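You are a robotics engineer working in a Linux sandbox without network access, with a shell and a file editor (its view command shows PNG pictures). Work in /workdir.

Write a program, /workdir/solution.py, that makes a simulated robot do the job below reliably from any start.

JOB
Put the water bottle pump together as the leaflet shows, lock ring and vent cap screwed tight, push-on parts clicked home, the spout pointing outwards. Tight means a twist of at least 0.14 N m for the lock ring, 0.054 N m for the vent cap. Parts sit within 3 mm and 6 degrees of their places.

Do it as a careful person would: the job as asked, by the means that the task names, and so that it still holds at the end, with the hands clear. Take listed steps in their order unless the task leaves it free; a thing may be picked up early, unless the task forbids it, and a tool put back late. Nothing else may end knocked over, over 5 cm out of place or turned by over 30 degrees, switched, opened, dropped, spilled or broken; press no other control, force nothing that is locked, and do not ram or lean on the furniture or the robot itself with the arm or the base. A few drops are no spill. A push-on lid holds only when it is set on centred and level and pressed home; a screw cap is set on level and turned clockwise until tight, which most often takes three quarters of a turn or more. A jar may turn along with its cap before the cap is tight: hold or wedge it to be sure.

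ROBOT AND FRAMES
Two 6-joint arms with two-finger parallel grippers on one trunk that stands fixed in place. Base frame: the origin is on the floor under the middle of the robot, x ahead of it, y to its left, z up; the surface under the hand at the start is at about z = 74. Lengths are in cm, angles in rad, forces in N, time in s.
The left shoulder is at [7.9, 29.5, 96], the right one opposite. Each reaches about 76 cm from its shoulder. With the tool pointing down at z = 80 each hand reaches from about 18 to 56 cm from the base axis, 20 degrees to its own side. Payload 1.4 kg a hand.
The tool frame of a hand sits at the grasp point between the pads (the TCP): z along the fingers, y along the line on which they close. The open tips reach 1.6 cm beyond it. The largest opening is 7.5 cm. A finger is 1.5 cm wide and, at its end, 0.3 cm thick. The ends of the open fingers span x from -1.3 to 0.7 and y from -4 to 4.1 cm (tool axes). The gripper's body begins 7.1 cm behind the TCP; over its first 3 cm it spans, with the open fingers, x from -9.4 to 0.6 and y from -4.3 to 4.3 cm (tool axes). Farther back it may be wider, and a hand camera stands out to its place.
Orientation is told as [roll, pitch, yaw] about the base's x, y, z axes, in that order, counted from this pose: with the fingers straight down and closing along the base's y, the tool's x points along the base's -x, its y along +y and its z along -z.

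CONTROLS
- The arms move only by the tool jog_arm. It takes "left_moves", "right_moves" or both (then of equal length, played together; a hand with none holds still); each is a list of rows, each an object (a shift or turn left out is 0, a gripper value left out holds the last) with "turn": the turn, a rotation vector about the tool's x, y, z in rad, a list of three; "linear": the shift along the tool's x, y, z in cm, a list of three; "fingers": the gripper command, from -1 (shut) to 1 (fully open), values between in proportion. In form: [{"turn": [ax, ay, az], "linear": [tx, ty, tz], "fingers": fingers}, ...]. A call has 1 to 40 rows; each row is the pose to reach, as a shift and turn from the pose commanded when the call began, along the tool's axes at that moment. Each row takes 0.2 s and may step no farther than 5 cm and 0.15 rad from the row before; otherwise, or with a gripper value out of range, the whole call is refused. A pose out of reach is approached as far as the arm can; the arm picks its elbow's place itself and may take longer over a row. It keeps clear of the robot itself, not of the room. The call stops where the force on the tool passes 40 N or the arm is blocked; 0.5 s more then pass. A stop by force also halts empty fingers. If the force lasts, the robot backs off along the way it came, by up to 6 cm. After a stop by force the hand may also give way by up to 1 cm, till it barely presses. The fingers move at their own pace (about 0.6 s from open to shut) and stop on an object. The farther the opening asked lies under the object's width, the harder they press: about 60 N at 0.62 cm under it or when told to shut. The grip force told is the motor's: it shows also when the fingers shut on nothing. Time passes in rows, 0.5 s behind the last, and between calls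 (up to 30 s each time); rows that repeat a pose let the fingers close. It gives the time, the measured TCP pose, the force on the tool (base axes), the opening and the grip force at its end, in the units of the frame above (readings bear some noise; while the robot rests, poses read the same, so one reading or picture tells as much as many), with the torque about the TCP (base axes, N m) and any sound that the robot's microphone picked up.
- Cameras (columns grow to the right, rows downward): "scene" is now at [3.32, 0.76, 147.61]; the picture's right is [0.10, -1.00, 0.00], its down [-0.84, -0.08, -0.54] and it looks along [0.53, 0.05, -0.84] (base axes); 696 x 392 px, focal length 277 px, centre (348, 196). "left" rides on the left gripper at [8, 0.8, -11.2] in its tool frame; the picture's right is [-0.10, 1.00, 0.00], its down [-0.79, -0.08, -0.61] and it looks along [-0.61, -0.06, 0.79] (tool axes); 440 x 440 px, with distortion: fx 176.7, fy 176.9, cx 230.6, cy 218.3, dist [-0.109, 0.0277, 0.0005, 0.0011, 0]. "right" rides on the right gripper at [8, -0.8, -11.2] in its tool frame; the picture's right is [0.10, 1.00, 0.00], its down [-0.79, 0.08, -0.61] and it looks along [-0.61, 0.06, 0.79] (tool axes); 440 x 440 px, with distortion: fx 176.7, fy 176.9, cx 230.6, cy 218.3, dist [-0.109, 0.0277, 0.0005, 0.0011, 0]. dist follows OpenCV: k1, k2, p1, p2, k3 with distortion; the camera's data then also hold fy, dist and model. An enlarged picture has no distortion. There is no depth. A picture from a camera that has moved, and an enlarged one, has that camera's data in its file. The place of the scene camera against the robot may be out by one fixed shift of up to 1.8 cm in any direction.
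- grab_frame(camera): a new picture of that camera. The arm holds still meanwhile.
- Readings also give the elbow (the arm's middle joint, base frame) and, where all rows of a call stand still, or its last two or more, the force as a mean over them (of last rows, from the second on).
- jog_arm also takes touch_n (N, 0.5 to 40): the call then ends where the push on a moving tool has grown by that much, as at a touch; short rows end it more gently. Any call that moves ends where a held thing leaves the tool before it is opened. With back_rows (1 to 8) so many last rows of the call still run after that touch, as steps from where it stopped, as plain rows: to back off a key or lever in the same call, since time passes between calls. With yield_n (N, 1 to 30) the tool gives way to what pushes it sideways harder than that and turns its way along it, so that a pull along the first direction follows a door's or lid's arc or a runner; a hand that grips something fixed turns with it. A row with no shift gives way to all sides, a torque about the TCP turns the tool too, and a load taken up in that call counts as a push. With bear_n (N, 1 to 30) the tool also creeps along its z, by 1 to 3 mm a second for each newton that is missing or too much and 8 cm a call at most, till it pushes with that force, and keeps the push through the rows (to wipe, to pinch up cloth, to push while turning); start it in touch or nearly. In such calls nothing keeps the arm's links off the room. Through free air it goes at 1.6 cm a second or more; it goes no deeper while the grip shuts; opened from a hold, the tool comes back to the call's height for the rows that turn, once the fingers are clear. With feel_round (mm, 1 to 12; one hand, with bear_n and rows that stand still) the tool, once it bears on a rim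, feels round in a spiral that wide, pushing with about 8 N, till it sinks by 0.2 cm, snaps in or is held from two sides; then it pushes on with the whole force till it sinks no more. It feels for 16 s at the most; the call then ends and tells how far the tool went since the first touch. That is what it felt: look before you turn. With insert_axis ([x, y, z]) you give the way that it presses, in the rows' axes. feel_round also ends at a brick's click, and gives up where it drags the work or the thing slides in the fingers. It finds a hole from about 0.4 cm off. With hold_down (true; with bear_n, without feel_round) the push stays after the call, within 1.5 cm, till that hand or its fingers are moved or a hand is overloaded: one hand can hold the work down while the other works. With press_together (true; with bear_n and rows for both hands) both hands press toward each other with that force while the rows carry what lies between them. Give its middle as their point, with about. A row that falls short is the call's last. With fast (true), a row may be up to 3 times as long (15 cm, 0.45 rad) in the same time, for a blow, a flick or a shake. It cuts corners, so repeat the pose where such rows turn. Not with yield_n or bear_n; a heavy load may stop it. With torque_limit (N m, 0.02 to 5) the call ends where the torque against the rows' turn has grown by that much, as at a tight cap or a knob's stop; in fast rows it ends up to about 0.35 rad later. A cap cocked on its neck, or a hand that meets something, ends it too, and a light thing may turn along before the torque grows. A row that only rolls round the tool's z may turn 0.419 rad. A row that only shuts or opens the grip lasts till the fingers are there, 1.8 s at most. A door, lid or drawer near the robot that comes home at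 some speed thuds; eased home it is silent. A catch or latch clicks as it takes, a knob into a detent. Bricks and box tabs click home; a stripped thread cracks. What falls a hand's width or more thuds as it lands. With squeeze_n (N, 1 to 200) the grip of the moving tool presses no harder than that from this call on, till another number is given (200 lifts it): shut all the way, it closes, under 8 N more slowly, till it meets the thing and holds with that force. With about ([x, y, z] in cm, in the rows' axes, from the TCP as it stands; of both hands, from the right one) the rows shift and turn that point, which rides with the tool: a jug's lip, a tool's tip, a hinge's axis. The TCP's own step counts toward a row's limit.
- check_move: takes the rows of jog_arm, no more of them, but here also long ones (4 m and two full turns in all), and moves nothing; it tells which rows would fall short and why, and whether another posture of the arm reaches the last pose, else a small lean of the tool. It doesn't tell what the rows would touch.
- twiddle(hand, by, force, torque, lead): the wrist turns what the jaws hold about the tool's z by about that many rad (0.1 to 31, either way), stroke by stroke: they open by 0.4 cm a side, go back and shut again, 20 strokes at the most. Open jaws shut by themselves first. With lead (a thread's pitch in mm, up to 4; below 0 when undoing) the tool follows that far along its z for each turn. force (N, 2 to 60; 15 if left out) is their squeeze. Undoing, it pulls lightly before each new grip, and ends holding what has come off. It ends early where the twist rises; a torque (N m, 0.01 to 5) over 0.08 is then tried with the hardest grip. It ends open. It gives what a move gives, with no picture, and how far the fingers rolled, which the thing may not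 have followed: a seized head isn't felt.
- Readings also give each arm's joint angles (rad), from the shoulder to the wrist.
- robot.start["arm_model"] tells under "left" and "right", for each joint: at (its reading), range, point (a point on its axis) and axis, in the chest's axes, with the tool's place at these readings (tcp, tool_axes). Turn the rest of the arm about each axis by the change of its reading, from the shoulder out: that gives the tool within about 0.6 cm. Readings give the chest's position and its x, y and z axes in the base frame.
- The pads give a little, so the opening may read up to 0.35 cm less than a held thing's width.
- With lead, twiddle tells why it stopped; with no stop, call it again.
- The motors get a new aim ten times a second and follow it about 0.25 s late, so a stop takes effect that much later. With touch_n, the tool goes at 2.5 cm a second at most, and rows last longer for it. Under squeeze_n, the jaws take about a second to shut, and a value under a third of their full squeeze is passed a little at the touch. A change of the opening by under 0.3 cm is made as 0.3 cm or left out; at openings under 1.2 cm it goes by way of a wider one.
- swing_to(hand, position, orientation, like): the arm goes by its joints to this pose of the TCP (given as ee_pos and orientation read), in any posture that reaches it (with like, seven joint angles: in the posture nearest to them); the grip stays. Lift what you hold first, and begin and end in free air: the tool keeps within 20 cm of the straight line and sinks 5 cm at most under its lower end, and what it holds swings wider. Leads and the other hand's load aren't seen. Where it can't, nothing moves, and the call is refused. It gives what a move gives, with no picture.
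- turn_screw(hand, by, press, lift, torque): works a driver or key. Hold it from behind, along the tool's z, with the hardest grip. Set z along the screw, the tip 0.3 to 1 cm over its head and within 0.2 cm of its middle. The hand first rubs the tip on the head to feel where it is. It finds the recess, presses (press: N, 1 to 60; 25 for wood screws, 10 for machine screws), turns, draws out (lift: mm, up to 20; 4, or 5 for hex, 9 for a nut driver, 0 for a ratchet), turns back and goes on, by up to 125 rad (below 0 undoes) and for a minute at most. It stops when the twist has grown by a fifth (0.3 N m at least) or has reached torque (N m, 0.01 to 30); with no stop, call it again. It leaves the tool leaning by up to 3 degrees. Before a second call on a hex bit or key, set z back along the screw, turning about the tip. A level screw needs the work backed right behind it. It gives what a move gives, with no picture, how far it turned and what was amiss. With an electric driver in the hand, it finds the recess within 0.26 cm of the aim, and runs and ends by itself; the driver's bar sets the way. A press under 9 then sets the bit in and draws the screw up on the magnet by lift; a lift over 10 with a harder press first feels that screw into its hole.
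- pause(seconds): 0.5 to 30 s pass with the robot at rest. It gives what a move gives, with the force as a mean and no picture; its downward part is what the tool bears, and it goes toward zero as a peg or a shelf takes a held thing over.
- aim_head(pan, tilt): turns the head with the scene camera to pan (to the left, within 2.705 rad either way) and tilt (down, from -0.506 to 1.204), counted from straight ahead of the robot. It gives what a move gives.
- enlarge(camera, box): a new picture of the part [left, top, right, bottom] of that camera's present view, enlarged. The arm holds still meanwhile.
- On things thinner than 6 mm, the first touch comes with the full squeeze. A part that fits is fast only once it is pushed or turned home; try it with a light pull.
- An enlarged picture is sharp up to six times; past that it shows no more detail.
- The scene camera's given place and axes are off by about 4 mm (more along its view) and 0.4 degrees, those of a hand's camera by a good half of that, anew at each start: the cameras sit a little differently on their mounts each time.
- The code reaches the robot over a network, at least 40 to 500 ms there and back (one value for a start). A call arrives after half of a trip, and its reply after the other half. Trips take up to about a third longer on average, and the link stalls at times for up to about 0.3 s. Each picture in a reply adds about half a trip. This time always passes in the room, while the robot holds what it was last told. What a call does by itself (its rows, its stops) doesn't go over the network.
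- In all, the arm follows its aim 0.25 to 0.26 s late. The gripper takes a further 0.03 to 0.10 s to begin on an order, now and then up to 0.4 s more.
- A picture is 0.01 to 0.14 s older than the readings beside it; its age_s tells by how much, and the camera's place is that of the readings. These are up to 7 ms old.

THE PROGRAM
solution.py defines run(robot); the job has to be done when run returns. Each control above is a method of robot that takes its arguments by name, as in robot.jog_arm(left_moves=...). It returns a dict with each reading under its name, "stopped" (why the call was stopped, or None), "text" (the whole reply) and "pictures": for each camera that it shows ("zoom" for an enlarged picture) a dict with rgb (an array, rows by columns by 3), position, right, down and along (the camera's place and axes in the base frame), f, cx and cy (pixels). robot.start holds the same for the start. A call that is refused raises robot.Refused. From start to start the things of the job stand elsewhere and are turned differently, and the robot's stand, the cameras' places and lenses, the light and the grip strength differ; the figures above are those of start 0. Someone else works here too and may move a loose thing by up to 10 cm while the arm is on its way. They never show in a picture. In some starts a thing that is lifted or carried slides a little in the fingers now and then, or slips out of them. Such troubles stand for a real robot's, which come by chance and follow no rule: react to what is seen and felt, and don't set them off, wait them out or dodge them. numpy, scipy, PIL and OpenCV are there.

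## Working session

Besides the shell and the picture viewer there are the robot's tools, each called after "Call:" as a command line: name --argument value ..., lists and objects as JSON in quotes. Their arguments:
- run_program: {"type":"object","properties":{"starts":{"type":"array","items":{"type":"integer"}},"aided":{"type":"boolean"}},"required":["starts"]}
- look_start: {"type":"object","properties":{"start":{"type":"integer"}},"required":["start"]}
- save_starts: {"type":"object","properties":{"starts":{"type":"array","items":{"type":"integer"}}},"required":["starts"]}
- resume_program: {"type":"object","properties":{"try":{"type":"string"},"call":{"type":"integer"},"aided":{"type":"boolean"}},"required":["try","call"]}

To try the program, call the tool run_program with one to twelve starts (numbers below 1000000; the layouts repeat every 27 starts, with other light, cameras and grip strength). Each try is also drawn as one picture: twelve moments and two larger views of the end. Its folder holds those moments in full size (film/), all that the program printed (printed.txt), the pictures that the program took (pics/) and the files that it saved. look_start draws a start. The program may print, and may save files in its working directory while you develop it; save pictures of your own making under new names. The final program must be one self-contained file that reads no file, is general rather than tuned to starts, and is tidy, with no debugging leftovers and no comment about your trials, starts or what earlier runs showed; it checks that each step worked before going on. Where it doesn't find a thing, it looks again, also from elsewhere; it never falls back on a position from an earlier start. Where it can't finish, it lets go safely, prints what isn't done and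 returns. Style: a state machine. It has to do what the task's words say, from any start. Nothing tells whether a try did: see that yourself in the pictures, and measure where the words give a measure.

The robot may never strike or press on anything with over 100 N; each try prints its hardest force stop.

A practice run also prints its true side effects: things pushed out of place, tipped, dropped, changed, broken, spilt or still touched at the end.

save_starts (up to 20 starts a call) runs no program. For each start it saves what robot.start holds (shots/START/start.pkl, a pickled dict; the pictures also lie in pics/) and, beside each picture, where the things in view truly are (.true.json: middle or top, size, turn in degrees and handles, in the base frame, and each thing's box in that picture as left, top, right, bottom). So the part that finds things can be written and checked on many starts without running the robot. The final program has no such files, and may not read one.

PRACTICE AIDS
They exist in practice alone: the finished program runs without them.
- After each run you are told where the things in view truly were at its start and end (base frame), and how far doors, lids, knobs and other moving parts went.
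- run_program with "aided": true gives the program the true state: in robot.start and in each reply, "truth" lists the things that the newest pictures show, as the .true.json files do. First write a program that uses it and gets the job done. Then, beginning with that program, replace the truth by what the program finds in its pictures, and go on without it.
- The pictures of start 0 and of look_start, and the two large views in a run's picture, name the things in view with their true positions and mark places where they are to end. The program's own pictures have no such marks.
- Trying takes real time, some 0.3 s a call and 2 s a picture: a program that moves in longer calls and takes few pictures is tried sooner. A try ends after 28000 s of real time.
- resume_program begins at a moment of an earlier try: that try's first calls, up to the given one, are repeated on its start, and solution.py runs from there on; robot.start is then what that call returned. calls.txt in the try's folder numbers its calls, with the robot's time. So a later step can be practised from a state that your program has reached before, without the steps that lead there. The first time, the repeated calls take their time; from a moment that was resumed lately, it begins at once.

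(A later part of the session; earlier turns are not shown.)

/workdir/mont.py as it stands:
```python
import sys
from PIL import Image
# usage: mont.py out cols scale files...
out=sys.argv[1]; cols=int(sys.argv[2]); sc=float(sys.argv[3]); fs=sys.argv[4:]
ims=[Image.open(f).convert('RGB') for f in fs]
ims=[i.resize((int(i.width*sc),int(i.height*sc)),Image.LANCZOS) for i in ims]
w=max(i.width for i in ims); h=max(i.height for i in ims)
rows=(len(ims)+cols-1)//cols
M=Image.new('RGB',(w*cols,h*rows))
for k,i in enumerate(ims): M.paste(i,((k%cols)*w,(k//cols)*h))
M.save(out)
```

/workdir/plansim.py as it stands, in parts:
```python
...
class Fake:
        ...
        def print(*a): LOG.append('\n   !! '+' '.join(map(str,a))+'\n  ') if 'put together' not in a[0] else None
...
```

```bash
cd /workdir; cat src/h_sight.py
```

```text
# ---------------------------------------------------------------- seeing

class Head:
    """The scene camera."""

    side = "scene"

    def __init__(self, link, belief):
        link.call("aim_head", pan=0.0, tilt=1.03)
        self.lens = {k: v for k, v in link.call("grab_frame", camera="scene")["pictures"]["scene"].items() if k != "rgb"}
        self.errors, self.wood = np.zeros(6), np.zeros(3)
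        belief.start(self, variance([1.0] * 3, [0.007] * 3))

    def believed(self, told=None):
        return nudged(camera_frame(self.lens) if told is None else told, self.errors)

    def terms(self, point):
        return [(self, lever(self.believed()[:3, 3], point))]

    def correct(self, step):
        self.errors += step


def tints(rgb):
    """log(red / green), log(blue / green) and log brightness of each pixel."""
    logs = np.log(cv2.GaussianBlur(rgb.astype(np.float32), (0, 0), 0.6) + 8)
    return np.dstack([logs[..., 0] - logs[..., 1], logs[..., 2] - logs[..., 1], logs.max(2)])


def likeness(tint, kind):
    """How far tints go towards a kind's colour and beside it, as shares of that colour."""
    a, b = kind.colour / (kind.colour @ kind.colour)
    return tint[..., :2] @ (a, b), abs(tint[..., :2] @ (b, -a))


class Table:
    """The table top in a picture of the scene camera: its colour, its near edge and what stands tall on it."""

    CELL = 0.5
    TALL = 28.0
    CHEST = 21.0        # the robot's chest hides what is nearer

    def __init__(self, view, screens):
        x, y = np.meshgrid(np.arange(8, 100, self.CELL), np.arange(-80, 80, self.CELL), indexing="ij")
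        self.cells = np.dstack([x, y, np.full_like(x, TABLE)])
        pixels = view.project(self.cells)
        coarse = hidden(screens, self.cells[::2, ::2].reshape(-1, 3), view.eye).reshape(x[::2, ::2].shape)
        covered = ndimage.binary_dilation(coarse, iterations=2).repeat(2, 0).repeat(2, 1)
        seen = view.inside(pixels) & ~covered & ((x > self.CHEST) | (abs(y) > 48))
        top = view.sample(tints(view.rgb), pixels)
        self.middle = self.cells[seen & (abs(x - 46) < 12) & (abs(y) < 36)]
        top -= self.wood(view)
        self.inward, self.edge = self.near_edge(top[..., 2], seen & (abs(y) < 48))
        foreign = (np.hypot(top[..., 0], top[..., 1]) > 0.11) & seen & (self.inside(self.cells) > 6)
        foreign = ndimage.uniform_filter(foreign.astype(float), 5) > 0.5
        foreign = ndimage.binary_fill_holes(foreign)
        core = ndimage.distance_transform_edt(np.pad(foreign, 12, mode="edge"))[12:-12, 12:-12] * self.CELL > 5.5
        self.tall = ndimage.binary_propagation(core, mask=foreign & (ndimage.distance_transform_edt(~core) * self.CELL < 8))
        self.small = foreign & ~self.tall & (top[..., 2] > -0.5)
        self.wall_distance = ndimage.distance_transform_edt(~self.tall) * self.CELL

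    def wood(self, view):
        """The tint that the table top has in a picture."""
        pixels = view.project(self.middle[None, ::3])
        top = view.sample(tints(view.rgb), pixels)[view.inside(pixels)]
        return np.median(top[top[:, 2] >= np.percentile(top[:, 2], 30)], axis=0)

    def near_edge(self, light, seen):
        """The innermost of the sharp straight steps from dark to light, as a direction and a distance."""
        slope = np.dstack(np.gradient(light))[seen]
        found = [(0.3, self.CHEST, 0.0)]
        for angle in np.radians(np.arange(-56, 57)):
            d = ((self.cells[seen] @ heading(angle) + 100) / self.CELL).astype(int)
            count = np.bincount(d)
            step = np.bincount(d, np.clip(slope @ heading(angle)[:2] / 0.12, -1, 1)) / np.maximum(count, 90)
            distance = (np.arange(len(step)) + 0.5) * self.CELL - 100
            step[distance > 40] = 0
            found += [(step[i], distance[i], angle) for i in np.flatnonzero(step == ndimage.maximum_filter1d(step, 7))]
        best, _, angle = max(found)
        return heading(angle), max(d for step, d, a in found if abs(a - angle) < 0.02 and step >= 0.6 * best)

    def inside(self, points):
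        return np.asarray(points) @ self.inward - self.edge

    def from_walls(self, points):
        index = ((np.asarray(points)[..., :2] - self.cells[0, 0, :2]) / self.CELL).round().astype(int)
        index = np.clip(index, 0, np.array(self.tall.shape) - 1)
        return self.wall_distance[index[..., 0], index[..., 1]]

    def account_for(self, view, parts):
        """Makes columns (x, y, radius, top) of the small things that are none of the parts."""
        outlines = [apply(part.pose, part.skin()) for part in parts]
        self.edge = min([self.edge] + [(p @ self.inward).min() - 1.5 for p in outlines])
        shadows = np.vstack([view.eye + (p - view.eye) * (TABLE - view.eye[2]) / (p[:, 2:] - view.eye[2])
                             for p in outlines])
        labels, count = ndimage.label(ndimage.binary_closing(self.small, iterations=2))
        self.strangers = np.zeros((0, 4))
        for i in range(count):
            cells = self.cells[labels == i + 1]
            centre = cells.mean(0)
            if len(cells) > 12 and np.linalg.norm(shadows - centre, axis=1).min() > 3.5:
                radius = min(np.linalg.norm(cells - centre, axis=1).max(), 8) + 0.5
                self.strangers = np.vstack([self.strangers, (*centre[:2], radius, TABLE + min(1.3 * radius, 8))])

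    def spots(self, view, kind, raised):
        """Places on the table that have the colour of this kind of part, the likeliest first."""
        t = tints(view.rgb) - self.wood(view)
        along, across = likeness(t, kind)
        white = norm(kind.colour) < 0.25
        match = (along > 0.55) & (along < 1.7) & (across < 0.42 * along) & (t[..., 2] > (-0.45 if white else -1.1))
        labels, _ = ndimage.label(ndimage.binary_closing(match, iterations=2) | match)
        found = []
        for i, box in enumerate(ndimage.find_objects(labels)):
            rows, columns = np.nonzero(labels[box] == i + 1)
            if not 4 <= len(rows) <= 4000:
                continue
            pixels = np.c_[columns + box[1].start, rows + box[0].start]
            place = view.on_plane(pixels.mean(0), TABLE + raised + min(kind.middle[2], kind.width / 2))
            if self.inside(place) < -10 or self.from_walls(place) == 0 or place[0] > 85 or abs(place[1]) > 65:
                continue
            size = 4 * np.sqrt(np.linalg.eigvalsh(np.cov(pixels.T)) + 0.3) * norm(place - view.eye) / view.f
            colour = np.median(t[pixels[:, 1], pixels[:, 0], :2], axis=0)
            miss = norm(np.log(size / (kind.across, 1.7 * kind.radius))) + norm(colour - kind.colour) / norm(kind.colour)
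            found.append((miss, place))
        return [place for miss, place in sorted(found, key=lambda f: f[0]) if miss < 2]


class Sight:
    """Takes pictures, fits parts to them and hands the results to the belief."""

    def __init__(self, link, belief, parts):
        self.link, self.belief, self.parts = link, belief, parts
        self.head = Head(link, belief)
        self.table = None

    def zoom(self, camera, point=None, radius=0.0):
        """An enlarged picture round a point; without one, the camera's whole view."""
        lens = camera.lens
        size = np.array([696, 392] if camera is self.head else [440, 440])
        centre, half = size / 2, size / 2
        if point is not None:
            c = apply(inv(camera.believed()), point)
            x = c[:2] / max(c[2], 1.0)
            k1, k2 = lens.get("dist", (0, 0))[:2]
            r2 = min(x @ x, 2.0)
            half = half * np.clip(radius / norm(c) * lens["f"] / half[1], 1 / 6, 1)
            centre = np.clip(x * (1 + k1 * r2 + k2 * r2 * r2) * lens["f"] + (lens["cx"], lens["cy"]), half, size - half)
        box = np.r_[centre - half, centre + half].round().astype(int).tolist()
        view = View(self.link.call("enlarge", camera=camera.side, box=box)["pictures"]["zoom"])
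        view.camera, view.frame = camera, camera.believed(view.told)
        return view

    def screens(self, camera, part=None):
        """What may hide the part from that camera."""
        screens = [screen for arm in self.link.arms for screen in arm.screens(arm is camera)]
        for other in self.parts if part else ():
            if other is not part and other.known and other not in part.fitted:
                if norm(other.middle - part.middle) < other.kind.radius + part.kind.radius + 5:
                    screens.append((other.kind.shape, other.pose))
        return screens

    def calibrate_lens(self, arm):
        """Finds how the camera sits on the hand, from the open fingertips. Tells if it saw them."""
        view = self.zoom(arm, apply(arm.pose, -0.3 * EZ), 5.0)
        view.frame = inv(arm.reading) @ view.told
        tips = [(FINGERTIPS, np.eye(4))]
        starts = [T for d in (-0.6, 0, 0.6) for T in slide(view, tips, pose(d * unit(view.eye)), 0.8, count=1)]
        fit = max((refine(view, tips, T, spread(0.3, 0.0005)) for T in starts), key=lambda f: f.score)
        if fit.score > 0.55:
            arm.mount_error = fit.T
        return fit.score > 0.55

    def hinges(self, part):
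        """The lines (point, direction), in the hand's frame, about which a held part may swing or roll."""
        by_tube = part.kind is SPOUT and part.parent.held_width < 1.4
        return [(EZ, EY)] + [(apply(part.local, TUBE), part.local[:3, 0])] * by_tube

    def freedom(self, part):
        """How far the part may have got, unseen, from where it was: a covariance in its parent's frame."""
        if part.parent is None:
            return variance(1.0, 1.0, 0, 0, 0, 0 if part.kind.round and part.upright else 0.15)
        if isinstance(part.parent, Arm):
            swings = [np.r_[cross(axis, part.local[:3, 3] - point), axis] for point, axis in self.hinges(part)]
            return variance(0.3, 0.05, 0.3, 0.03, 0.05, 0.05) + sum(0.04 * np.outer(s, s) for s in swings)
        return variance(0.15, 0.15, 0.5, 0.08, 0.08, 0.1)

    def fit(self, view, part, reach=0.0):
        """The best fit of the part within reach of where it is believed to be."""
        view.frame = view.camera.believed(view.told)
        T, shapes, screens = part.pose, part.shapes(), self.screens(view.camera, part)
        H = self.belief.rows(part, view.camera, T[:3, 3])
        known = H @ self.belief.cov @ H.T
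        turn = twice(np.eye(3) if part.parent is None else part.parent.pose[:3, :3])
        prior = np.linalg.inv(2 * known + turn @ self.freedom(part) @ turn.T + variance([0.03] * 3, [0.006] * 3))
        best = refine(view, shapes, T, prior, screens)
        reach, spin = max(reach, 3 * np.sqrt(np.trace(known[:3, :3]))), min(3 * np.sqrt(known[5, 5]), np.pi)
        if best.score < 0.72:
            starts = slide(view, shapes, T, reach + 0.5, screens)
            if part.parent is None:
                starts += [set_down(part.kind, start, view.eye) for start in starts]
            elif isinstance(part.parent, Arm) and best.score < 0.6:
                for point, axis in self.hinges(part):
                    pivot = part.parent.pose @ pose(point)
                    starts += [pivot @ pose(R=rot(sign * angle * axis)) @ inv(pivot) @ T
                               for angle in (0.13, 0.28, 0.45) for sign in (1, -1)]
            for start in starts:
                other = refine(view, shapes, start, prior, screens, expected=T)
                best = other if other.score > best.score + 0.04 and other.count > 0.6 * best.count else best
        if spin > 0.4 and not part.kind.round:
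            starts = [nudged(best.T, a * np.eye(6)[5]) for a in np.arange(-spin, spin, 0.2)]
            rough = sorted((refine(view, shapes, S, prior, screens, (4, 2), T) for S in starts), key=lambda f: -f.score)
            best = max(best, *(refine(view, shapes, f.T, prior, screens, (2, 1.3, 0.9), T) for f in rough[:4]),
                       key=lambda f: f.score)
        best.pull = (best.info + prior) @ gap(best.T, T)
        return best

    def tinted(self, view, part, T):
        """Whether the picture has the part's colour along its outline at pose T."""
        line = Outline(view, [(part.kind.shape, T)], self.screens(view.camera, part))
        deep = 0.3 * view.f / norm(T[:3, 3] - view.eye)
        beside = line.pixels[:, None] + np.array([-deep, -4, 4, deep])[:, None] * line.across[:, None]
        along, across = likeness(view.sample(tints(view.rgb), beside) - view.camera.wood, part.kind)
        return ((along > 0.4) & (across < 0.6 * along)).any(1).mean() > 0.3

    def measure(self, view, part, reach=0.0, least=0.5):
        """Fits the part and takes the result in. Tells if the part was seen."""
        fit = self.fit(view, part, reach)
        if fit.score < least or fit.count < 25 or (isinstance(part.parent, Part) and not self.tinted(view, part, fit.T)):
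            return False
        sight = part.middle - view.eye
        pixel = norm(sight) / view.f
        bias = variance([0.6 * pixel] * 3, [0.006 + 0.7 * pixel / part.kind.radius] * 3)
        bias[:3, :3] += np.outer(sight, sight) * (0.002 + 0.4 * pixel / (part.kind.width / 2)) ** 2
        A = lever(part.middle, part.pose[:3, 3])
        damp = np.linalg.inv(np.eye(6) + fit.info @ A @ bias @ A.T)
        info, pull = damp @ fit.info, damp @ fit.pull
        H = self.belief.rows(part, view.camera, part.pose[:3, 3])
        surprise = pull @ np.linalg.solve(info + info @ H @ self.belief.cov @ H.T @ info + 1e-6 * np.eye(6), pull)
        if surprise > 25:
            part.loosen(self.freedom(part))
        self.belief.update(H, info, pull)
        return True

    def look(self, camera, part, reach=0.0, least=0.5):
        """One picture of one part."""
        points = apply(part.pose, part.skin())
        middle = (points.min(0) + points.max(0)) / 2
        view = self.zoom(camera, middle, np.linalg.norm(points - middle, axis=1).max() + 0.5 + reach)
        return self.measure(view, part, reach, least)

    def survey(self):
        view = self.zoom(self.head)
        self.table = Table(view, self.screens(self.head))
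        self.head.wood = self.table.wood(view)
        return view

    def identify(self, view, part, place, screens):
        """The best fit of a part at rest near a place."""
        view.frame = view.camera.believed(view.told)
        kind, best = part.kind, Fit(None, 0.0, 0, None)
        shapes = [(kind.shape, np.eye(4))] + [(p.kind.shape, p.local) for p in self.parts if p.parent is part]
        H = self.belief.rows(Fixed, view.camera, place)
        doubt = H @ self.belief.cov @ H.T
        rests = [np.eye(4), *kind.lying]
        for rest in rests[::-1] if kind in (PIPE, SPOUT) else rests:
            level = abs(rest[2, 2]) > 0.97
            prior = np.linalg.inv(doubt + variance(2, 2, 0.03, [0.003 if level else 0.02] * 2, 0.3))
            tries = []
            for yaw in [0] if kind.round and level else np.arange(16) * np.pi / 8:
                T = pose(R=rot(yaw * EZ)) @ rest
                T[:3, 3] += np.r_[place[:2] - apply(T, kind.middle)[:2], TABLE]
                for start in slide(view, shapes, T, 2.0 + len(part.fitted) / 4, count=2 if kind.round and level else 1):
                    tries.append(refine(view, shapes, start, prior, blurs=(7, 3.5)))
            for rough in sorted(tries, key=lambda f: -f.score)[:4]:
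                fit = refine(view, shapes, rough.T, prior, screens, blurs=(3, 1.5, 1, 0.9))
                in_view = view.inside(view.project(apply(fit.T, part.skin()))).mean() > 0.9
                best = fit if fit.score > best.score and fit.count > 30 and in_view else best
            if best.score > 0.68 and kind is not SPOUT:
                break
        return best

    def close_up(self, camera, place, radius, views):
        """An enlarged picture that shows this place: one of the views, or a new one."""
        for view in views:
            if view.inside(view.project(place), radius / norm(place - view.eye) * view.f):
                return view
        views.append(self.zoom(camera, place, max(9.0, radius + 1)))
        return views[-1]

    def search(self, part, whole, views):
        """Looks for a part by its colours and its outline. Tells if it was found."""
        taken = [p for p in self.parts if p.local is not None and p.parent is None and p is not part]
        marks = [p for p in self.parts if p.parent is part and p.kind in (BALL, RING)]
        sought = [(part.kind, 0.0)] + [(p.kind, p.local[2, 3]) for p in marks]
        spots = [place for kind, raised in sought[::-1] for place in self.table.spots(whole, kind, raised)
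                 if all(norm((p.middle - place)[:2]) > p.kind.across / 2 + 0.3 for p in taken)]
        best, best_view = Fit(None, 0.52, 0, None), None
        for place in spots[:5]:
            view = self.close_up(whole.camera, place, part.kind.radius + 1.5 + len(part.fitted) / 2, views)
            fit = self.identify(view, part, place, self.screens(whole.camera))
            best, best_view = (fit, view) if fit.score > best.score else (best, best_view)
            if best.score > 0.68:
                break
        if best_view is not None:
            part.rest(set_down(part.kind, best.T, best_view.eye), within=2.0)
            self.measure(best_view, part)
        return best_view is not None

    def find(self):
        """Checks with the scene camera where the loose parts are, and searches for those that aren't there."""
        whole, views = self.survey(), []
        loose = [p for p in self.parts if p.parent is None]
        for part in loose:
            if part.local is not None:
                points = apply(part.pose, part.skin())
                if hidden(self.screens(self.head, part), points, whole.eye).mean() < 0.4:
                    view = self.close_up(self.head, points.mean(0), np.ptp(points, axis=0).max() / 2 + 0.5, views)
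                    if not self.measure(view, part, least=0.53 if part.kind is BODY else 0.6):
                        part.local = None
        for part in loose:
            if part.local is None:
                self.search(part, whole, views)
        self.table.account_for(whole, [p for p in loose if p.local is not None])


class Fixed:
    """Anything that is known without error."""

    @staticmethod
    def terms(point):
        return []


def set_down(kind, T, eye=None):
    """The resting pose on the table that is nearest to T, as seen from eye or from straight above."""
    eye = T[:3, 3] + EZ if eye is None else eye
    rest = max([np.eye(4), *kind.lying], key=lambda r: r[2, :3] @ T[2, :3])
    R = T[:3, :3] @ rest[:3, :3].T
    down = pose(R=rot(EZ * np.arctan2(R[1, 0] - R[0, 1], R[0, 0] + R[1, 1]))) @ rest
    d = T[:3, 3] - eye
    down[:3, 3] = eye + d * (TABLE + rest[2, 3] - eye[2]) / d[2]
    return down
```

```bash
cd /workdir; cat src/c_parts.py src/d_fit.py; cat cl.sh ovs.sh mk.sh
```

```text
# ---------------------------------------------------------------- the parts of the pump
# A part's frame has its origin in the middle of its foot and z up as it sits in the pump.
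# The body's x runs along its outlet arm, the spout's x along its tube.

OUTLET, VENT = 5.03, -4.83
DISH_FLOOR = 0.4
NECK, PUMP_TOP = 5.79, 12.0     # the heights of the body's rim and of the bellows' stem
BELLOWS_TOP = 6.0               # the height of the bellows' shoulder
LIP, LIP_RADIUS = 1.55, 1.91    # the height and the inner radius of the lock ring's lip
TUBE = 2.02 * EZ        # where the spout's tube meets its axis
TIPPED = rot(EY * np.pi / 2)


class Kind:
    """What is known of a part beforehand.

    colour: log(red / green) and log(blue / green), less those of the table top.
    bulk: upright cylinders (x, foot, top, radius) that enclose it.
    width, hold, squeeze: the grip's width, the height of the TCP over its foot, and the grip's force.
    play: how much wider the fingers open to go round it.
    seat: its place in the body's frame. entry: the height over that at which it first engages.
    facing: the hand's yaws in the body's frame that keep clear of the pump, each with its leeway.
    brace: the end of the pump (1 outlet, -1 vent) that the other hand holds meanwhile; lean keeps clear of that hand.
    thread: how far it sinks while it is screwed on.
    lying: its other resting poses.
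    """

    def __init__(self, name, colour, shape, bulk, width, hold, squeeze=30, play=1.8, seat=(0, 0, 0), entry=0.0,
                 facing=((0, np.pi),), brace=0, lean=0.0, thread=0.0, lying=(), round_=True):
        self.name, self.colour, self.shape, self.bulk = name, np.array(colour), shape, np.array(bulk, float)
        self.width, self.hold, self.squeeze, self.seat, self.entry = width, hold, squeeze, pose(seat), entry
        self.facing, self.brace, self.lean, self.thread = facing, brace, lean, thread
        self.play, self.lying, self.round = play, list(lying), round_
        rim = np.array([heading(a) for a in np.arange(12) * np.pi / 6])
        self.skin = np.vstack([r * rim + (x, 0, z) for x, z0, z1, r in bulk
                               for z in np.linspace(z0, z1, 2 + int((z1 - z0) / 1.5))])
        self.middle = (self.skin.min(0) + self.skin.max(0)) / 2
        self.radius = np.linalg.norm(self.skin - self.middle, axis=1).max()
        self.height, self.across = self.skin[:, 2].max(), np.ptp(self.skin[:, 1])

    def allows(self, yaw):
        return any(abs(wrap(yaw - middle)) <= leeway for middle, leeway in self.facing)


def on_side(height, slope=0.0):
    return pose(height * EZ, rot(EY * slope) @ TIPPED)


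def on_head(height):
    return pose(height * EZ, DOWN)


BODY = Kind(
    "pump body", (-0.165, 0.115),
    [Turned([(0, 0, 0), (3.42, 0, .5), (3.22, 2.57, 1), (2.47, 3.39, .6), (2.47, 5.68, .5), (2.4, 5.79, .5),
             (2.16, 5.79, .3), (2.09, 5.67, .7), (2.09, 3.96, .7), (.84, 3.96, .7), (.84, 5.39, 1), (.69, 5.39, .6),
             (.44, 5.08, 1), (.44, 3, 0), (0, 3, 0)]),
     Turned([(.46, 3.37, .4), (.46, 4.59, .5), (.32, 4.8, .5), (0, 4.8, 0)], pose(OUTLET * EX)),
     Turned([(.36, 3.16, .2), (.36, 4.2, .2), (.28, 4.32, .4), (0, 4.32, 0)], pose(VENT * EX), outline=0.3),
     *rounded_bar(2, 5.9, .88, 1.39, 3.37, .3), *rounded_bar(-2, -5.59, .77, 1.78, 3.16, .3)],
    [(0, 0, 2.9, 3.4), (0, 2.9, 5.8, 2.47), (3.9, 1.4, 3.4, .9), (OUTLET, 1.4, 3.4, 1), (OUTLET, 3.4, 4.8, .46),
     (-3.8, 1.8, 3.2, .8), (VENT, 1.8, 3.2, .9), (VENT, 3.2, 4.4, .4)],
    width=4.9, hold=5.6, facing=((0, 0.3), (np.pi, 0.3)), round_=False)
SEAL = Kind(
    "seal ring", (0.55, -0.05),
    [Turned([(1.2, 0, 0), (1.9, 0, .2), (2, .1, .5), (2, .7, .8), (1.9, .8, .4), (1.2, .8, .4), (1.1, .7, .8),
             (1.1, .1, .6), (1.2, 0, 0)])],
    [(0, 0, .8, 2)], width=4.0, hold=1.85, squeeze=3, seat=(0, 0, 4.0), entry=1.6)
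BALL = Kind(
    "valve ball", (-0.55, -0.08), [Ball((0, 0, .8), .8)],
    [(0, 0, 1.6, .8)], width=1.6, hold=2.05, squeeze=12, play=1.2, seat=(0, 0, 5.01))
DISH = Kind(
    "dish", (-0.17, 0.11),
    [Turned([(0, 0, 0), (1.9, 0, 0), (2.7, .92, .7), (2.6, 1.05, .7), (0, DISH_FLOOR, 0)], outline=0)],
    [(0, 0, 1.05, 2.7)], width=5.4, hold=2.0)
CAGE = Kind(
    "valve cage", (-0.02, -0.57),
    [Turned([(.9, 0, 0), (1.29, 0, .6), (1.29, .8, .4), (1.2, .81, 0), (1.2, 2.19, 0), (1.29, 2.2, .4),
             (1.29, 2.5, .3), (1.2, 2.6, .8), (0, 2.6, 0)])],
    [(0, 0, 2.6, 1.3)], width=2.58, hold=3.1, seat=(0, 0, 4.85), entry=0.6, lying=[on_side(1.29), on_head(2.6)])
BELLOWS = Kind(
    "bellows", (-0.28, 0.225),
    [Turned([(0, 0, 0), (2.01, 0, .5), (2.01, .96, 1), (1.3, .97, 0),
             *[corner for i in range(6) for corner in ((1.3, 1.13 + .81 * i, 0), (1.86, 1.535 + .81 * i, .6))],
             (1.59, 5.99, .5), (.9, 6.2, .6), (.9, 7, .8), (.72, 7.2, .6), (0, 7.2, 0)])],
    [(0, 0, 1, 2.02), (0, 1, 6, 1.86), (0, 6, 7.2, .9)],
    width=3.7, hold=3.7, squeeze=12, seat=(0, 0, 4.8), entry=2.3, lying=[on_side(2.03, 0.035)])
RING = Kind(
    "lock ring", (0.11, 0.52),
    [Turned([(2.5, 0, 0), (2.9, 0, .5), (2.9, 1.78, 0), (2.835, 1.88, 1), (1.91, 1.88, 1), (1.91, 1.55, .5),
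             (2.5, 1.54, 0), (2.5, 0, 0)], outline=0.6)],
    [(0, 0, 1.9, 2.9)], width=5.8, hold=2.15, squeeze=60, seat=(0, 0, 4.36), entry=4.3,
    brace=1, thread=0.9, lying=[on_side(2.9), on_head(1.88)])
CAP = Kind(
    "vent cap", (0.23, -0.37),
    [Turned([(0, 0, 0), (1.1, 0, .5), (1.1, 1.5, 0), (1.05, 1.6, 1), (0, 1.6, 0)], outline=0.6)],
    [(0, 0, 1.6, 1.1)], width=2.2, hold=2.05, seat=(VENT, 0, 3.2), entry=1.0,
    facing=((np.pi, 0.55),), brace=1, lean=-0.2, thread=0.4, lying=[on_side(1.1), on_head(1.6)])
PIPE = Kind(
    "riser pipe", (-0.17, 0.12),
    [Turned([(0, 1.4, 0), (.49, 1.39, 0), (.49, .1, .4), (.6, 0, .5), (.955, 0, 1), (.955, 1.6, .6), (.705, 1.8, .8),
             (.705, 4.8, .8), (.465, 4.81, .3), (.465, 5.8, .4), (.31, 6, .6), (0, 6, 0)])],
    [(0, 0, 1.7, .96), (0, 1.7, 4.8, .71), (0, 4.8, 6, .47)],
    width=1.41, hold=4.9, seat=(OUTLET, 0, 3.38), entry=1.25, facing=((0, 0.7),), brace=-1,
    lying=[on_side(1.08, 0.078)])
SPOUT = Kind(
    "spout", (-0.45, 0.42),
    [Turned([(0, 1.4, 0), (.48, 1.39, 0), (.48, .15, .3), (.62, 0, .5), (.955, 0, 1), (.955, 2.62, .6),
             (.71, 2.82, .5), (0, 2.82, 0)]),
     Turned([(.5, 0, 0), (.5, 6.05, 0)], pose(TUBE, TIPPED)),
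     Turned([(0, 0, 0), (.52, 0, 1), (.61, 2.38, .3), (.44, 2.64, .5), (0, 2.64, 0)], pose(6.05 * EX))],
    [(0, 0, 2.82, .96), (1.7, 1.5, 2.5, .5), (3, 1.5, 2.5, .5), (4.4, 1.5, 2.5, .5), (6.05, 0, 2.64, .6)],
    width=1.91, hold=2.3, seat=(OUTLET, 0, 8.18), entry=1.05, brace=-1, lean=0.14, round_=False,
    lying=[pose(0.955 * EZ, rot(EY * 0.057) @ rot(EX * s * np.pi / 2)) for s in (1, -1)])
TOP = Kind(
    "press top", (-0.62, 0.485),
    [Turned([(0, 0, 0), (2.6, 0, .6), (2.6, 1.5, 1), (2.1, 1.95, .6), (.85, 1.95, 1), (.68, 1.95, 1), (.28, 1.95, 1),
             (0, 1.95, 0)])],
    [(0, 0, 1.95, 2.6)], width=5.2, hold=1.9, seat=(0, 0, 11.0), entry=0.85,
    facing=((0, 0.8), (np.pi, 0.8)), lying=[on_side(2.6), on_head(1.95)])
STEPS = [SEAL, BALL, CAGE, BELLOWS, RING, CAP, PIPE, SPOUT, TOP]


# ---------------------------------------------------------------- the hand, in its tool frame

OPENING = 7.5
TIP = 1.6
FINGER = np.array([(1.45, -0.55, 0.3), (0.4, -1.5, 0.48), (-1.25, -2.8, 0.76), (-3, -5.2, 1.4), (-4.4, -7.5, 1.95),
                   (-5.4, -9.4, 2.35), (-6.5, -9.4, 2.35)])     # z, far edge in x, thickness
FINGER_EDGE = 0.7                                               # the edge on the camera's side
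FINGERTIPS = [Wire([(-2.74, s * 3.8, -1.23), (-.52, s * 3.75, 1.37), (.64, s * 3.75, 1.37), (.64, s * 4.01, 1.37),
                    (.64, s * 4.49, -1.25), (.64, s * 5.17, -3.2)]) for s in (-1, 1)]
FINGER_HULLS = {s: [Hull([(x, s * y, z + 0.05) for z, far, thick in rows for x in (far - 0.07, FINGER_EDGE + 0.03)
                          for y in (-0.05, thick + 0.07)]) for rows in (FINGER[:3], FINGER[2:])] for s in (-1, 1)}
PALM = [Hull([(x, y, z) for x in (-9.4, 0.7) for y in (-4.2, 4.2) for z in (-8.5, -6.1)])]
FINGER_BEADS = np.array([(x, t / 2, min(z + 0.15, TIP - t / 2), t / 2) for z, far, t in FINGER[:-1]
                         for x in np.linspace(far + t / 2, FINGER_EDGE - t / 2, 2 + int(-far / 1.3))])
HAND_BEADS = np.array([*[(x, y, -7.4, 1.3) for x in (-8.2, -5.7, -3.2, -0.6) for y in (-3, 0, 3)],
                       (-4.4, 0, -10.5, 3.2), (-4.4, 0, -13.5, 3.2), (-8.2, 0, -9.5, 1.5), (-4.4, 0, -16.6, 4.2),
                       (1, 0, -11, 0.7), (3, 0, -11, 0.7), (5, 0, -11, 0.7)])
BULKY_BEADS = len(HAND_BEADS) + 10      # those of the hand, its camera and the arm's links

# ---------------------------------------------------------------- fitting shapes to pictures

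def camera_frame(picture):
    axes = np.array([picture["right"], picture["down"], picture["along"]], float).T
    return pose(picture["position"], Rotation.from_matrix(axes).as_matrix())


class View:
    """An undistorted picture with its camera."""

    def __init__(self, picture):
        self.frame = self.told = camera_frame(picture)
        self.f, self.centre = float(picture["f"]), np.array([picture["cx"], picture["cy"]], float) - 0.5
        self.rgb = np.ascontiguousarray(picture["rgb"])
        self.size = np.array(self.rgb.shape[1::-1])
        r, g, b = cv2.split(cv2.GaussianBlur(self.rgb.astype(np.float32), (0, 0), 0.8))
        self.planes = cv2.merge([(r + g + b) / 3, 1.2 * (r - g), 1.2 * (b - g)])

    @property
    def eye(self):
        return self.frame[:3, 3]

    def project(self, points):
        c = apply(inv(self.frame), points)
        return self.centre + self.f * c[..., :2] / np.maximum(c[..., 2:], 1e-3)

    def ray(self, pixel):
        return self.frame[:3, :3] @ unit(np.r_[(np.asarray(pixel) - self.centre) / self.f, 1])

    def on_plane(self, pixel, z):
        d = self.ray(pixel)
        return self.eye + d * (z - self.eye[2]) / min(d[2], -1e-3)

    def inside(self, pixels, margin=2):
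        return ((pixels > margin) & (pixels < self.size - 1 - margin)).all(-1)

    def sample(self, image, pixels):
        return cv2.remap(image, pixels.astype(np.float32), None, cv2.INTER_LINEAR, borderMode=cv2.BORDER_REPLICATE)


class Outline:
    """The visible edges of some things in a view, and how they move with the first thing's pose."""

    def __init__(self, view, things, screens=(), spacing=5.0):
        origin = things[0][1][:3, 3]
        step = spacing * norm(view.eye - origin) / view.f
        rows = []
        for shape, T in things:
            e = np.vstack([piece.edges(apply(inv(T), view.eye), step) for piece in shape])
            R = T[:3, :3]
            rows.append(np.c_[apply(T, e[:, :3]), e[:, 3:6] @ R.T, e[:, 6:9] @ R.T, e[:, 9]])
        e = np.vstack(rows)
        e = e[view.inside(view.project(e[:, :3]))]
        e = e[~hidden([*things, *screens], e[:, :3] + 0.025 * e[:, 6:9], view.eye)]
        self.points, self.weight = e[:, :3], e[:, 9]
        self.pixels = view.project(self.points)
        t = view.project(self.points + 0.01 * e[:, 3:6]) - self.pixels
        self.along = t / np.maximum(np.linalg.norm(t, axis=1, keepdims=True), 1e-9)
        self.across = np.c_[self.along[:, 1], -self.along[:, 0]]
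        depth = apply(inv(view.frame), self.points)[:, 2:]
        g = np.c_[view.f * self.across, -((self.pixels - view.centre) * self.across).sum(1)] / depth
        g = g @ view.frame[:3, :3].T
        self.jacobian = np.c_[g, np.cross(self.points - origin, g)]

    def find_edges(self, view, reach, keep=5):
        """For each point, the offsets across the outline of the clearest edges, and their clearness."""
        s = np.arange(-reach - 2, reach + 3)
        line = self.pixels[:, None] + s[None, :, None] * self.across[:, None]
        profile = sum(view.sample(view.planes, line + k * self.along[:, None]) for k in (-1.5, 0, 1.5)) / 3
        g = np.linalg.norm(profile[:, 2:] - profile[:, :-2], axis=2) / 2
        left, mid, right = g[:, :-2], g[:, 1:-1], g[:, 2:]
        contrast = mid / (0.02 * profile[:, 2:-2, 0] + 1.2)
        clear = np.where((mid > left) & (mid >= right), contrast ** 2 / (1 + contrast ** 2), 0)
        clear *= np.sqrt(mid / (ndimage.maximum_filter1d(g, 9, axis=1)[:, 1:-1] + 1e-6))
        offset = s[2:-2] + 0.5 * (right - left) / np.maximum(2 * mid - left - right, 1e-6)
        best = np.argsort(-clear, axis=1)[:, :keep]
        return np.take_along_axis(np.clip(offset, -reach, reach), best, 1), np.take_along_axis(clear, best, 1)


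class Fit:
    """A fitted pose, the share of the outline that lies on edges, and the pose's information matrix."""

    def __init__(self, T, score, count, info):
        self.T, self.score, self.count, self.info = T, score, count, info


def spread(shift, tilt, turn=None, axis=EZ):
    """The information matrix of a pose known to within a shift, a tilt of the axis and a turn about it."""
    info = np.zeros((6, 6))
    info[:3, :3] = np.diag(np.ones(3) / np.square(shift))
    along = np.outer(axis, axis)
    info[3:, 3:] = (np.eye(3) - along) / tilt ** 2 + along / (tilt if turn is None else turn) ** 2
    return info


def refine(view, things, T, prior, screens=(), blurs=(5, 2.5, 1.3, 0.9), expected=None):
    """Fits things, given as (shape, pose in the first one's frame), to the picture's edges from pose T."""
    expected = T if expected is None else expected
    fit = Fit(T, 0.0, 0, np.zeros((6, 6)))
    for blur in blurs:
        line = Outline(view, [(shape, T @ at) for shape, at in things], screens)
        if len(line.points) < 10:
            return Fit(T, 0.0, 0, np.zeros((6, 6)))
        offset, clear = line.find_edges(view, int(2.5 * blur) + 2)
        J, d, off = line.jacobian, np.zeros(6), gap(T, expected)
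        for sigma in blur * np.array([1.2, 1, 1, 0.8, 0.8, 0.7, 0.7]):
            miss = offset - (J @ d)[:, None]
            p = clear * np.exp(-0.5 * (miss / sigma) ** 2)
            total = p.sum(1) + 1e-9
            w = line.weight * total / (total + 0.25) / (4 * sigma ** 2)
            info = J.T @ (w[:, None] * J)
            d += np.linalg.solve(info + prior, J.T @ (w * (p * miss).sum(1) / total) - prior @ (off + d))
        T = nudged(T, d)
        near = (clear * np.exp(-0.5 * ((offset - (J @ d)[:, None]) / 1.2) ** 2)).max(1)
        fit = Fit(T, float(near @ line.weight / line.weight.sum()), len(near), info)
    return fit


def slide(view, things, T, reach, screens=(), count=3):
    """The poses within reach of T, across the line of sight, at which the outline meets most edges."""
    line = Outline(view, [(shape, T @ at) for shape, at in things], screens)
    if len(line.points) < 10:
        return []
    if not hasattr(view, "directed"):
        small = cv2.GaussianBlur(view.planes, (0, 0), 1.0)
        gx, gy = (cv2.Sobel(small, cv2.CV_32F, *o, ksize=1) / 2 for o in ((1, 0), (0, 1)))
        level = (0.02 * small[..., 0] + 1.2) ** 2
        xx, xy, yy = ((a * b).sum(2) / level for a, b in ((gx, gx), (gx, gy), (gy, gy)))
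        view.directed = [cv2.GaussianBlur(m / (1 + xx + yy), (0, 0), 1.5)[::2, ::2] for m in (xx - yy, 2 * xy)]
    depth = apply(inv(view.frame), T[:3, 3])[2]
    n = int(np.clip(reach * view.f / depth / 2, 2, 100))
    a, b = (np.pad(m, n) for m in view.directed)
    total = np.zeros((2 * n + 1, 2 * n + 1), np.float32)
    for (u, v), (nx, ny), w in zip((line.pixels / 2).round().astype(int), line.across, line.weight):
        window = np.s_[v:v + 2 * n + 1, u:u + 2 * n + 1]
        total += w * (nx * nx - ny * ny) * a[window] + w * 2 * nx * ny * b[window]
    peaks = np.argwhere(total == ndimage.maximum_filter(total, 7))
    peaks = peaks[np.argsort(-total[tuple(peaks.T)])][:count]
    return [nudged(T, np.r_[view.frame[:3, :2] @ (2.0 * (p[::-1] - n)) * depth / view.f, 0, 0, 0]) for p in peaks]

#!/bin/bash
# usage: cl.sh RUN [from] [to] : compact log
grep -v "None stops so far: [0-9]*\(, the hardest at [0-9]* N\)\?$" runs/$1/log.txt | awk -v a=${2:-0} -v b=${3:-99999} '{n=substr($1,2)+0} /Traceback/{exit} n>=a&&n<=b' | grep -vE "${DROP:-  fit#|let_go|  hover|STATE (survey|fetch)|station|  descend}" | sed -E 's/^\[([0-9]+) [0-9]+\] +/\1 /; s/ real [0-9]+//; s/the readings are from after the stop//; s/the commanded pose is now the measured one//' | cut -c1-${W:-150} | awk '/ stroke /{printf "%s ",$NF; s=1; next}{if(s)print ""; s=0; print}'
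#!/bin/bash
# usage: ovs.sh RUN from to [cols] [scale] [regex]: overlays of calls from..to
f=$(awk -v a=$2 -v b=$3 '{n=substr($1,2)+0} n>=a&&n<=b' runs/$1/log.txt | grep -E "fit#.*${6:-}" | grep -o 'fit#[0-9]*' | cut -c5- | while read i; do printf "runs/$1/ov/%03d.jpg " $i; done)
python mont.py tmp/m.png ${4:-5} ${5:-0.8} $f
#!/bin/bash
# usage: mk.sh experiment.py  -> solution.py = src + experiment
cat src/*.py "$@" > solution.py; python -m py_compile solution.py
```

```bash
cd /workdir; ls runs | tail -12; DROP="let_go|  hover|station" W=170 ./cl.sh 036_start8 | head -150
```

```text
035_start4
035_start5
035_start6
035_start7
036_start10
036_start11
036_start12
036_start14
036_start15
036_start16
036_start8
036_start9
2 STATE wake seal ring
6 search seal ring   -> False
6 fit#1 s dish 0.71 156 [-0.39 -0.18  0.97] [ 0.1 -0.3  0. ]
6 search dish   -> True
6 search valve cage   -> False
7 fit#2 s lock ring 0.92 171 [-0.08  0.01  0.12] [-0.1  0.  -0.1]
7 search lock ring    -> True
7 fit#3 s vent cap 0.88 53 [ 0.12  0.02 -0.32] [ 0.  -0.1  0. ]
7 search vent cap    -> True
8 search press top     -> False
8 fit#4 s spout 0.82 156 [ 0.31 -0.07 -0.62] [-0.2 -0.1 -0. ]
8 search spout     -> True
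8 fit#5 s bellows 0.82 299 [-0.12 -0.01  0.18] [-0.1 -0.  -0.1]
8 search bellows     -> True
9 fit#6 s pump body 0.83 542 [ 0.13  0.09 -0.27] [-0.2  0.4 -0. ]
9 search pump body   -> True
12 search riser pipe   -> False
15 calibrate_lens left -> True
16 fit#7 l dish 0.78 162 [-1.11  0.73 -0.01] [2.  4.1 0.6]
16 fit#8 l vent cap 0.95 46 [-0.05 -0.12 -0.28] [ 0.9 -0.4 -0.6]
18 fit#9 l dish 0.71 159 [-0.3  -0.27  0.12] [ 0.9 -0.7  6.1]
18 fit#10 l vent cap 0.90 43 [-0.01 -0.11 -0.07] [ 0.3 -0.2 -0. ]
20 fit#11 l pump body 0.74 573 [ 0.13  0.34 -0.05] [ 0.8  0.6 -0.9]
20 fit#12 l dish 0.76 36 [-0.14  0.16  0.09] [-0.1  0.1 -0.9]
22 fit#13 l bellows 0.91 306 [0.14 0.06 0.06] [ 0.  -0.2  0.1]
22 fit#14 l lock ring 0.94 147 [-0.03  0.1  -0.03] [ 0.2  0.2 -0. ]
24 fit#15 l dish 0.67 157 [ 0.13 -0.06  0.18] [ 0.  -0.3  0.5]
24 fit#16 l vent cap 0.94 45 [ 0.01 -0.08  0.  ] [-0.   0.1 -0. ]
24 calibrate left -> True
28 calibrate_lens right -> True
29 fit#17 r spout 0.82 176 [-1.77 -0.36 -0.04] [ 0.8  1.7 -4.6]
29 fit#18 r lock ring 0.95 99 [-0.16 -0.48  0.19] [ 0.   0.1 -0.1]
31 fit#19 r spout 0.82 138 [ 0.31  0.02 -0.3 ] [0.3 0.  0.7]
31 fit#20 r vent cap 0.96 39 [-0.21 -0.03 -0.05] [-0.   0.  -0.1]
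33 fit#21 r spout 0.78 157 [ 0.08 -0.15 -0.17] [-0.5  0.   0.2]
33 fit#22 r lock ring 0.92 126 [-0.05  0.12  0.11] [-0.1 -0.  -0.2]
35 fit#23 r lock ring 0.94 192 [ 0.18  0.16 -0.06] [ 0.3  0.2 -0.4]
35 fit#24 r bellows 0.89 223 [ 0.25  0.1  -0.09] [ 0.2  0.1 -1.3]
37 fit#25 r spout 0.78 162 [-0.   -0.05 -0.23] [-0.3  0.1  0.3]
37 calibrate right -> True
37 parts [('ring', None), ('dish', [33, 13]), ('ball', [33, 13]), ('cage', None), ('ring', [51, -7]), ('cap', [31, 4]), ('top', None), ('spout', [40, -5]), ('bellows', [5
37 STATE survey seal ring
40 fit#26 s dish 0.70 154 [-0.15 -0.07  0.33] [ 0.2 -0.3 -1.2]
41 fit#27 s lock ring 0.91 171 [-0.13  0.02  0.21] [-0.1 -0.1  0.1]
41 fit#28 s vent cap 0.90 51 [ 0.05  0.02 -0.08] [ 0.  -0.1  0. ]
42 fit#29 s spout 0.82 157 [ 0.17 -0.05 -0.35] [0.2 0.1 0. ]
42 fit#30 s bellows 0.82 300 [-0.16  0.    0.2 ] [-0.   0.   0.1]
43 fit#31 s pump body 0.82 546 [ 0.03  0.02 -0.07] [-0.1  0.3 -0.1]
43 search seal ring   -> False
43 search valve cage   -> False
43 search press top   -> False
46 search riser pipe   -> False
46 seek seal ring
48 fit#32 l pump body 0.78 861 [-0.22 -0.16  0.05] [0.3 0.6 0.1]
49 fit#33 l seal ring 0.45 211 [-0.09  0.01 -0.29] [-1.2  5.3  0.2]
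53 fit#34 l seal ring 0.81 204 [-0.   -0.01 -0.01] [-0.  0.  0.]
53 search seal ring   -> True
54 STATE fetch seal ring
54 take seal ring left 0.00
56 fit#35 l seal ring 0.21 525 [-0.   -0.04 -0.  ] [ 0.2 -0.1 -0.6]
56 TROUBLE Lost('the seal ring is not where it was') reach < take < pick < bring < fetch
56 STATE recover seal ring
58 STATE survey seal ring
60 fit#36 s seal ring 0.76 206 [ 0.04 -0.07 -0.19] [ 0.  -0.1  0. ]
61 fit#37 s dish 0.70 154 [-0.09 -0.04  0.21] [ 0.2 -0.3 -0.3]
62 fit#38 s lock ring 0.91 171 [-0.1   0.02  0.15] [-0.1 -0.1  0.1]
62 fit#39 s vent cap 0.89 51 [ 0.03  0.02 -0.07] [ 0.  -0.1  0. ]
63 fit#40 s spout 0.81 157 [ 0.16 -0.04 -0.33] [0.2 0.2 0.1]
63 fit#41 s bellows 0.82 298 [-0.12 -0.01  0.15] [-0.  0.  0.]
64 fit#42 s pump body 0.82 544 [ 0.05  0.03 -0.1 ] [-0.1  0.3 -0.1]
64 search valve cage   -> False
64 search press top   -> False
67 search riser pipe   -> False
67 STATE fetch seal ring
67 take seal ring left 0.00
69 fit#43 l seal ring 0.53 516 [ 0.14 -0.16  0.07] [-0.3 -0.4  3.6]
72 fit#44 l seal ring 0.57 632 [ 0.01  0.02 -0.01] [0.3 0.4 1.1]
73 REPLY jog_arm None left hand out of reach, approached as far as the arm can: row 3 (row 3: the arm would meet the robot's body; short by 0.7 cm and 0.017 rad)
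73 TROUBLE Setback('the left arm fell short by 0.7 cm and 0.017 rad') run < descend < desc_ < reach < take < pick < bring < fetch
73 STATE recover seal ring
76 STATE survey seal ring
78 fit#45 s seal ring 0.76 206 [-0.11  0.14 -0.17] [-0. -0. -0.]
79 fit#46 s dish 0.70 154 [-0.07 -0.03  0.17] [ 0.2 -0.3 -0.1]
80 fit#47 s lock ring 0.92 171 [-0.08  0.02  0.12] [-0.  -0.1  0.1]
80 fit#48 s vent cap 0.89 51 [ 0.03  0.01 -0.05] [ 0.  -0.1  0. ]
81 fit#49 s spout 0.81 157 [ 0.16 -0.03 -0.31] [0.2 0.2 0.1]
81 fit#50 s bellows 0.82 297 [-0.1  -0.01  0.12] [-0.  0. -0.]
82 fit#51 s pump body 0.82 548 [ 0.04  0.03 -0.09] [-0.1  0.3 -0.1]
82 search valve cage   -> False
82 search press top   -> False
85 search riser pipe   -> False
85 STATE fetch seal ring
85 take seal ring left 0.00
87 fit#52 l seal ring 0.20 516 [ 0.06  0.04 -0.05] [-0.  -0.2 -0.3]
87 TROUBLE Lost('the seal ring is not where it was') reach < take < pick < bring < fetch
87 STATE recover seal ring
89 STATE survey seal ring
91 fit#53 s seal ring 0.76 206 [ 0.03  0.01 -0.14] [-0. -0. -0.]
92 fit#54 s dish 0.70 154 [-0.06 -0.03  0.15] [ 0.2 -0.3 -0. ]
93 fit#55 s lock ring 0.92 171 [-0.07  0.01  0.11] [-0.  -0.1  0.1]
93 fit#56 s vent cap 0.89 51 [ 0.02  0.01 -0.04] [ 0.  -0.1  0. ]
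94 fit#57 s spout 0.81 157 [ 0.15 -0.03 -0.29] [0.2 0.2 0.1]
94 fit#58 s bellows 0.82 297 [-0.09 -0.01  0.11] [-0.   0.  -0.1]
95 fit#59 s pump body 0.82 541 [ 0.04  0.03 -0.09] [-0.1  0.2 -0.1]
95 search valve cage   -> False
95 search press top   -> False
98 search riser pipe   -> False
98 STATE fetch seal ring
98 take seal ring left 0.00
100 fit#60 l seal ring 0.54 516 [-0.01 -0.03  0.02] [-0.  0.  0.]
105 fit#61 l seal ring 0.51 637 [ 0.09 -0.01 -0.  ] [0.1 0.3 0.7]
108 REPLY jog_arm None left hand out of reach, approached as far as the arm can: row 1 (row 1: the arm would meet the robot's body; short by 0.3 cm and 0.017 rad)
109 REPLY jog_arm None left hand out of reach, approached as far as the arm can: row 1 (row 1: the arm would meet the robot's body; short by 0.4 cm and 0.017 rad)
109 TROUBLE Setback('the left arm fell short by 0.4 cm and 0.017 rad') run < descend < desc_ < reach < take < pick < bring < fetch
109 STATE recover seal ring
112 STATE survey seal ring
114 fit#62 s seal ring 0.76 207 [ 0.03  0.01 -0.13] [-0. -0.  0.]
115 fit#63 s dish 0.70 154 [-0.05 -0.02  0.13] [ 0.2 -0.3  0. ]
116 fit#64 s lock ring 0.91 171 [-0.06  0.01  0.09] [-0.  -0.1  0.1]
116 fit#65 s vent cap 0.89 51 [ 0.02  0.01 -0.04] [ 0.  -0.1  0. ]
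117 fit#66 s spout 0.81 157 [ 0.14 -0.02 -0.28] [0.2 0.2 0.1]
117 fit#67 s bellows 0.82 297 [-0.08 -0.01  0.1 ] [-0.   0.1 -0.1]
118 fit#68 s pump body 0.82 546 [ 0.04  0.03 -0.09] [-0.1  0.2 -0.1]
119 fit#69 s valve cage 0.79 121 [ 0.01  0.01 -0.03] [ 0. -0.  0.]
119 search valve cage   -> True
120 fit#70 s press top 0.96 217 [-0.04  0.01  0.13] [-0.1 -0.1  0.2]
120 search press top   -> True
122 fit#71 s riser pipe 0.67 136 [-0.   -0.    0.01] [-0.2 -0.1 -0. ]
122 search riser pipe   -> True
122 STATE fetch seal ring
122 take seal ring left 0.00
124 fit#72 l seal ring 0.22 519 [ 0.   -0.02  0.05] [ 0.1 -0.3 -0. ]
124 TROUBLE Lost('the seal ring is not where it was') reach < take < pick < bring < fetch
```

```bash
cd /workdir; python mont.py tmp/m.png 4 1.2 runs/036_start8/ov/035.jpg runs/036_start8/ov/043.jpg runs/036_start8/ov/052.jpg runs/036_start8/ov/072.jpg; ls shots/8/pics
```

```text
000_left.json
000_left.png
000_left.true.json
000_right.json
000_right.png
000_right.true.json
000_scene.json
000_scene.png
000_scene.true.json
```

View /workdir/tmp/m.png

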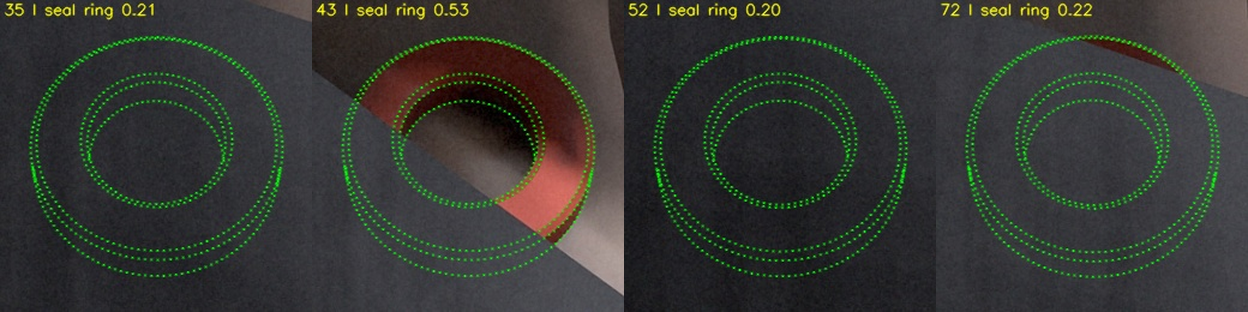

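```bash
cd /workdir; ls runs/036_start8 runs/036_start8/film | head -40; ls runs/036_start8/pics | head -30; cat shots/8/pics/000_scene.true.json | python -c "
import json,sys
for t in json.load(sys.stdin): print(t)" | cut -c1-220
```

```text
runs/036_start8:
calls.txt
cp
film
film.png
log.txt
ov
pics
printed.txt
rec.pkl
solution.py

runs/036_start8/film:
00_0s.png
01_7s.png
02_23s.png
03_36s.png
04_55s.png
05_67s.png
06_90s.png
07_101s.png
08_120s.png
09_137s.png
10_167s.png
11_185s.png
000_left.json
000_left.png
000_right.json
000_right.png
000_scene.json
000_scene.png
002_scene.json
002_scene.png
005_zoom.json
005_zoom.png
006_zoom.json
006_zoom.png
008_zoom.json
008_zoom.png
009_zoom.json
009_zoom.png
010_zoom.json
010_zoom.png
011_zoom.json
011_zoom.png
013_zoom.json
013_zoom.png
014_zoom.json
014_zoom.png
017_zoom.json
017_zoom.png
018_zoom.json
018_zoom.png
019_zoom.json
019_zoom.png
time_s
things
```

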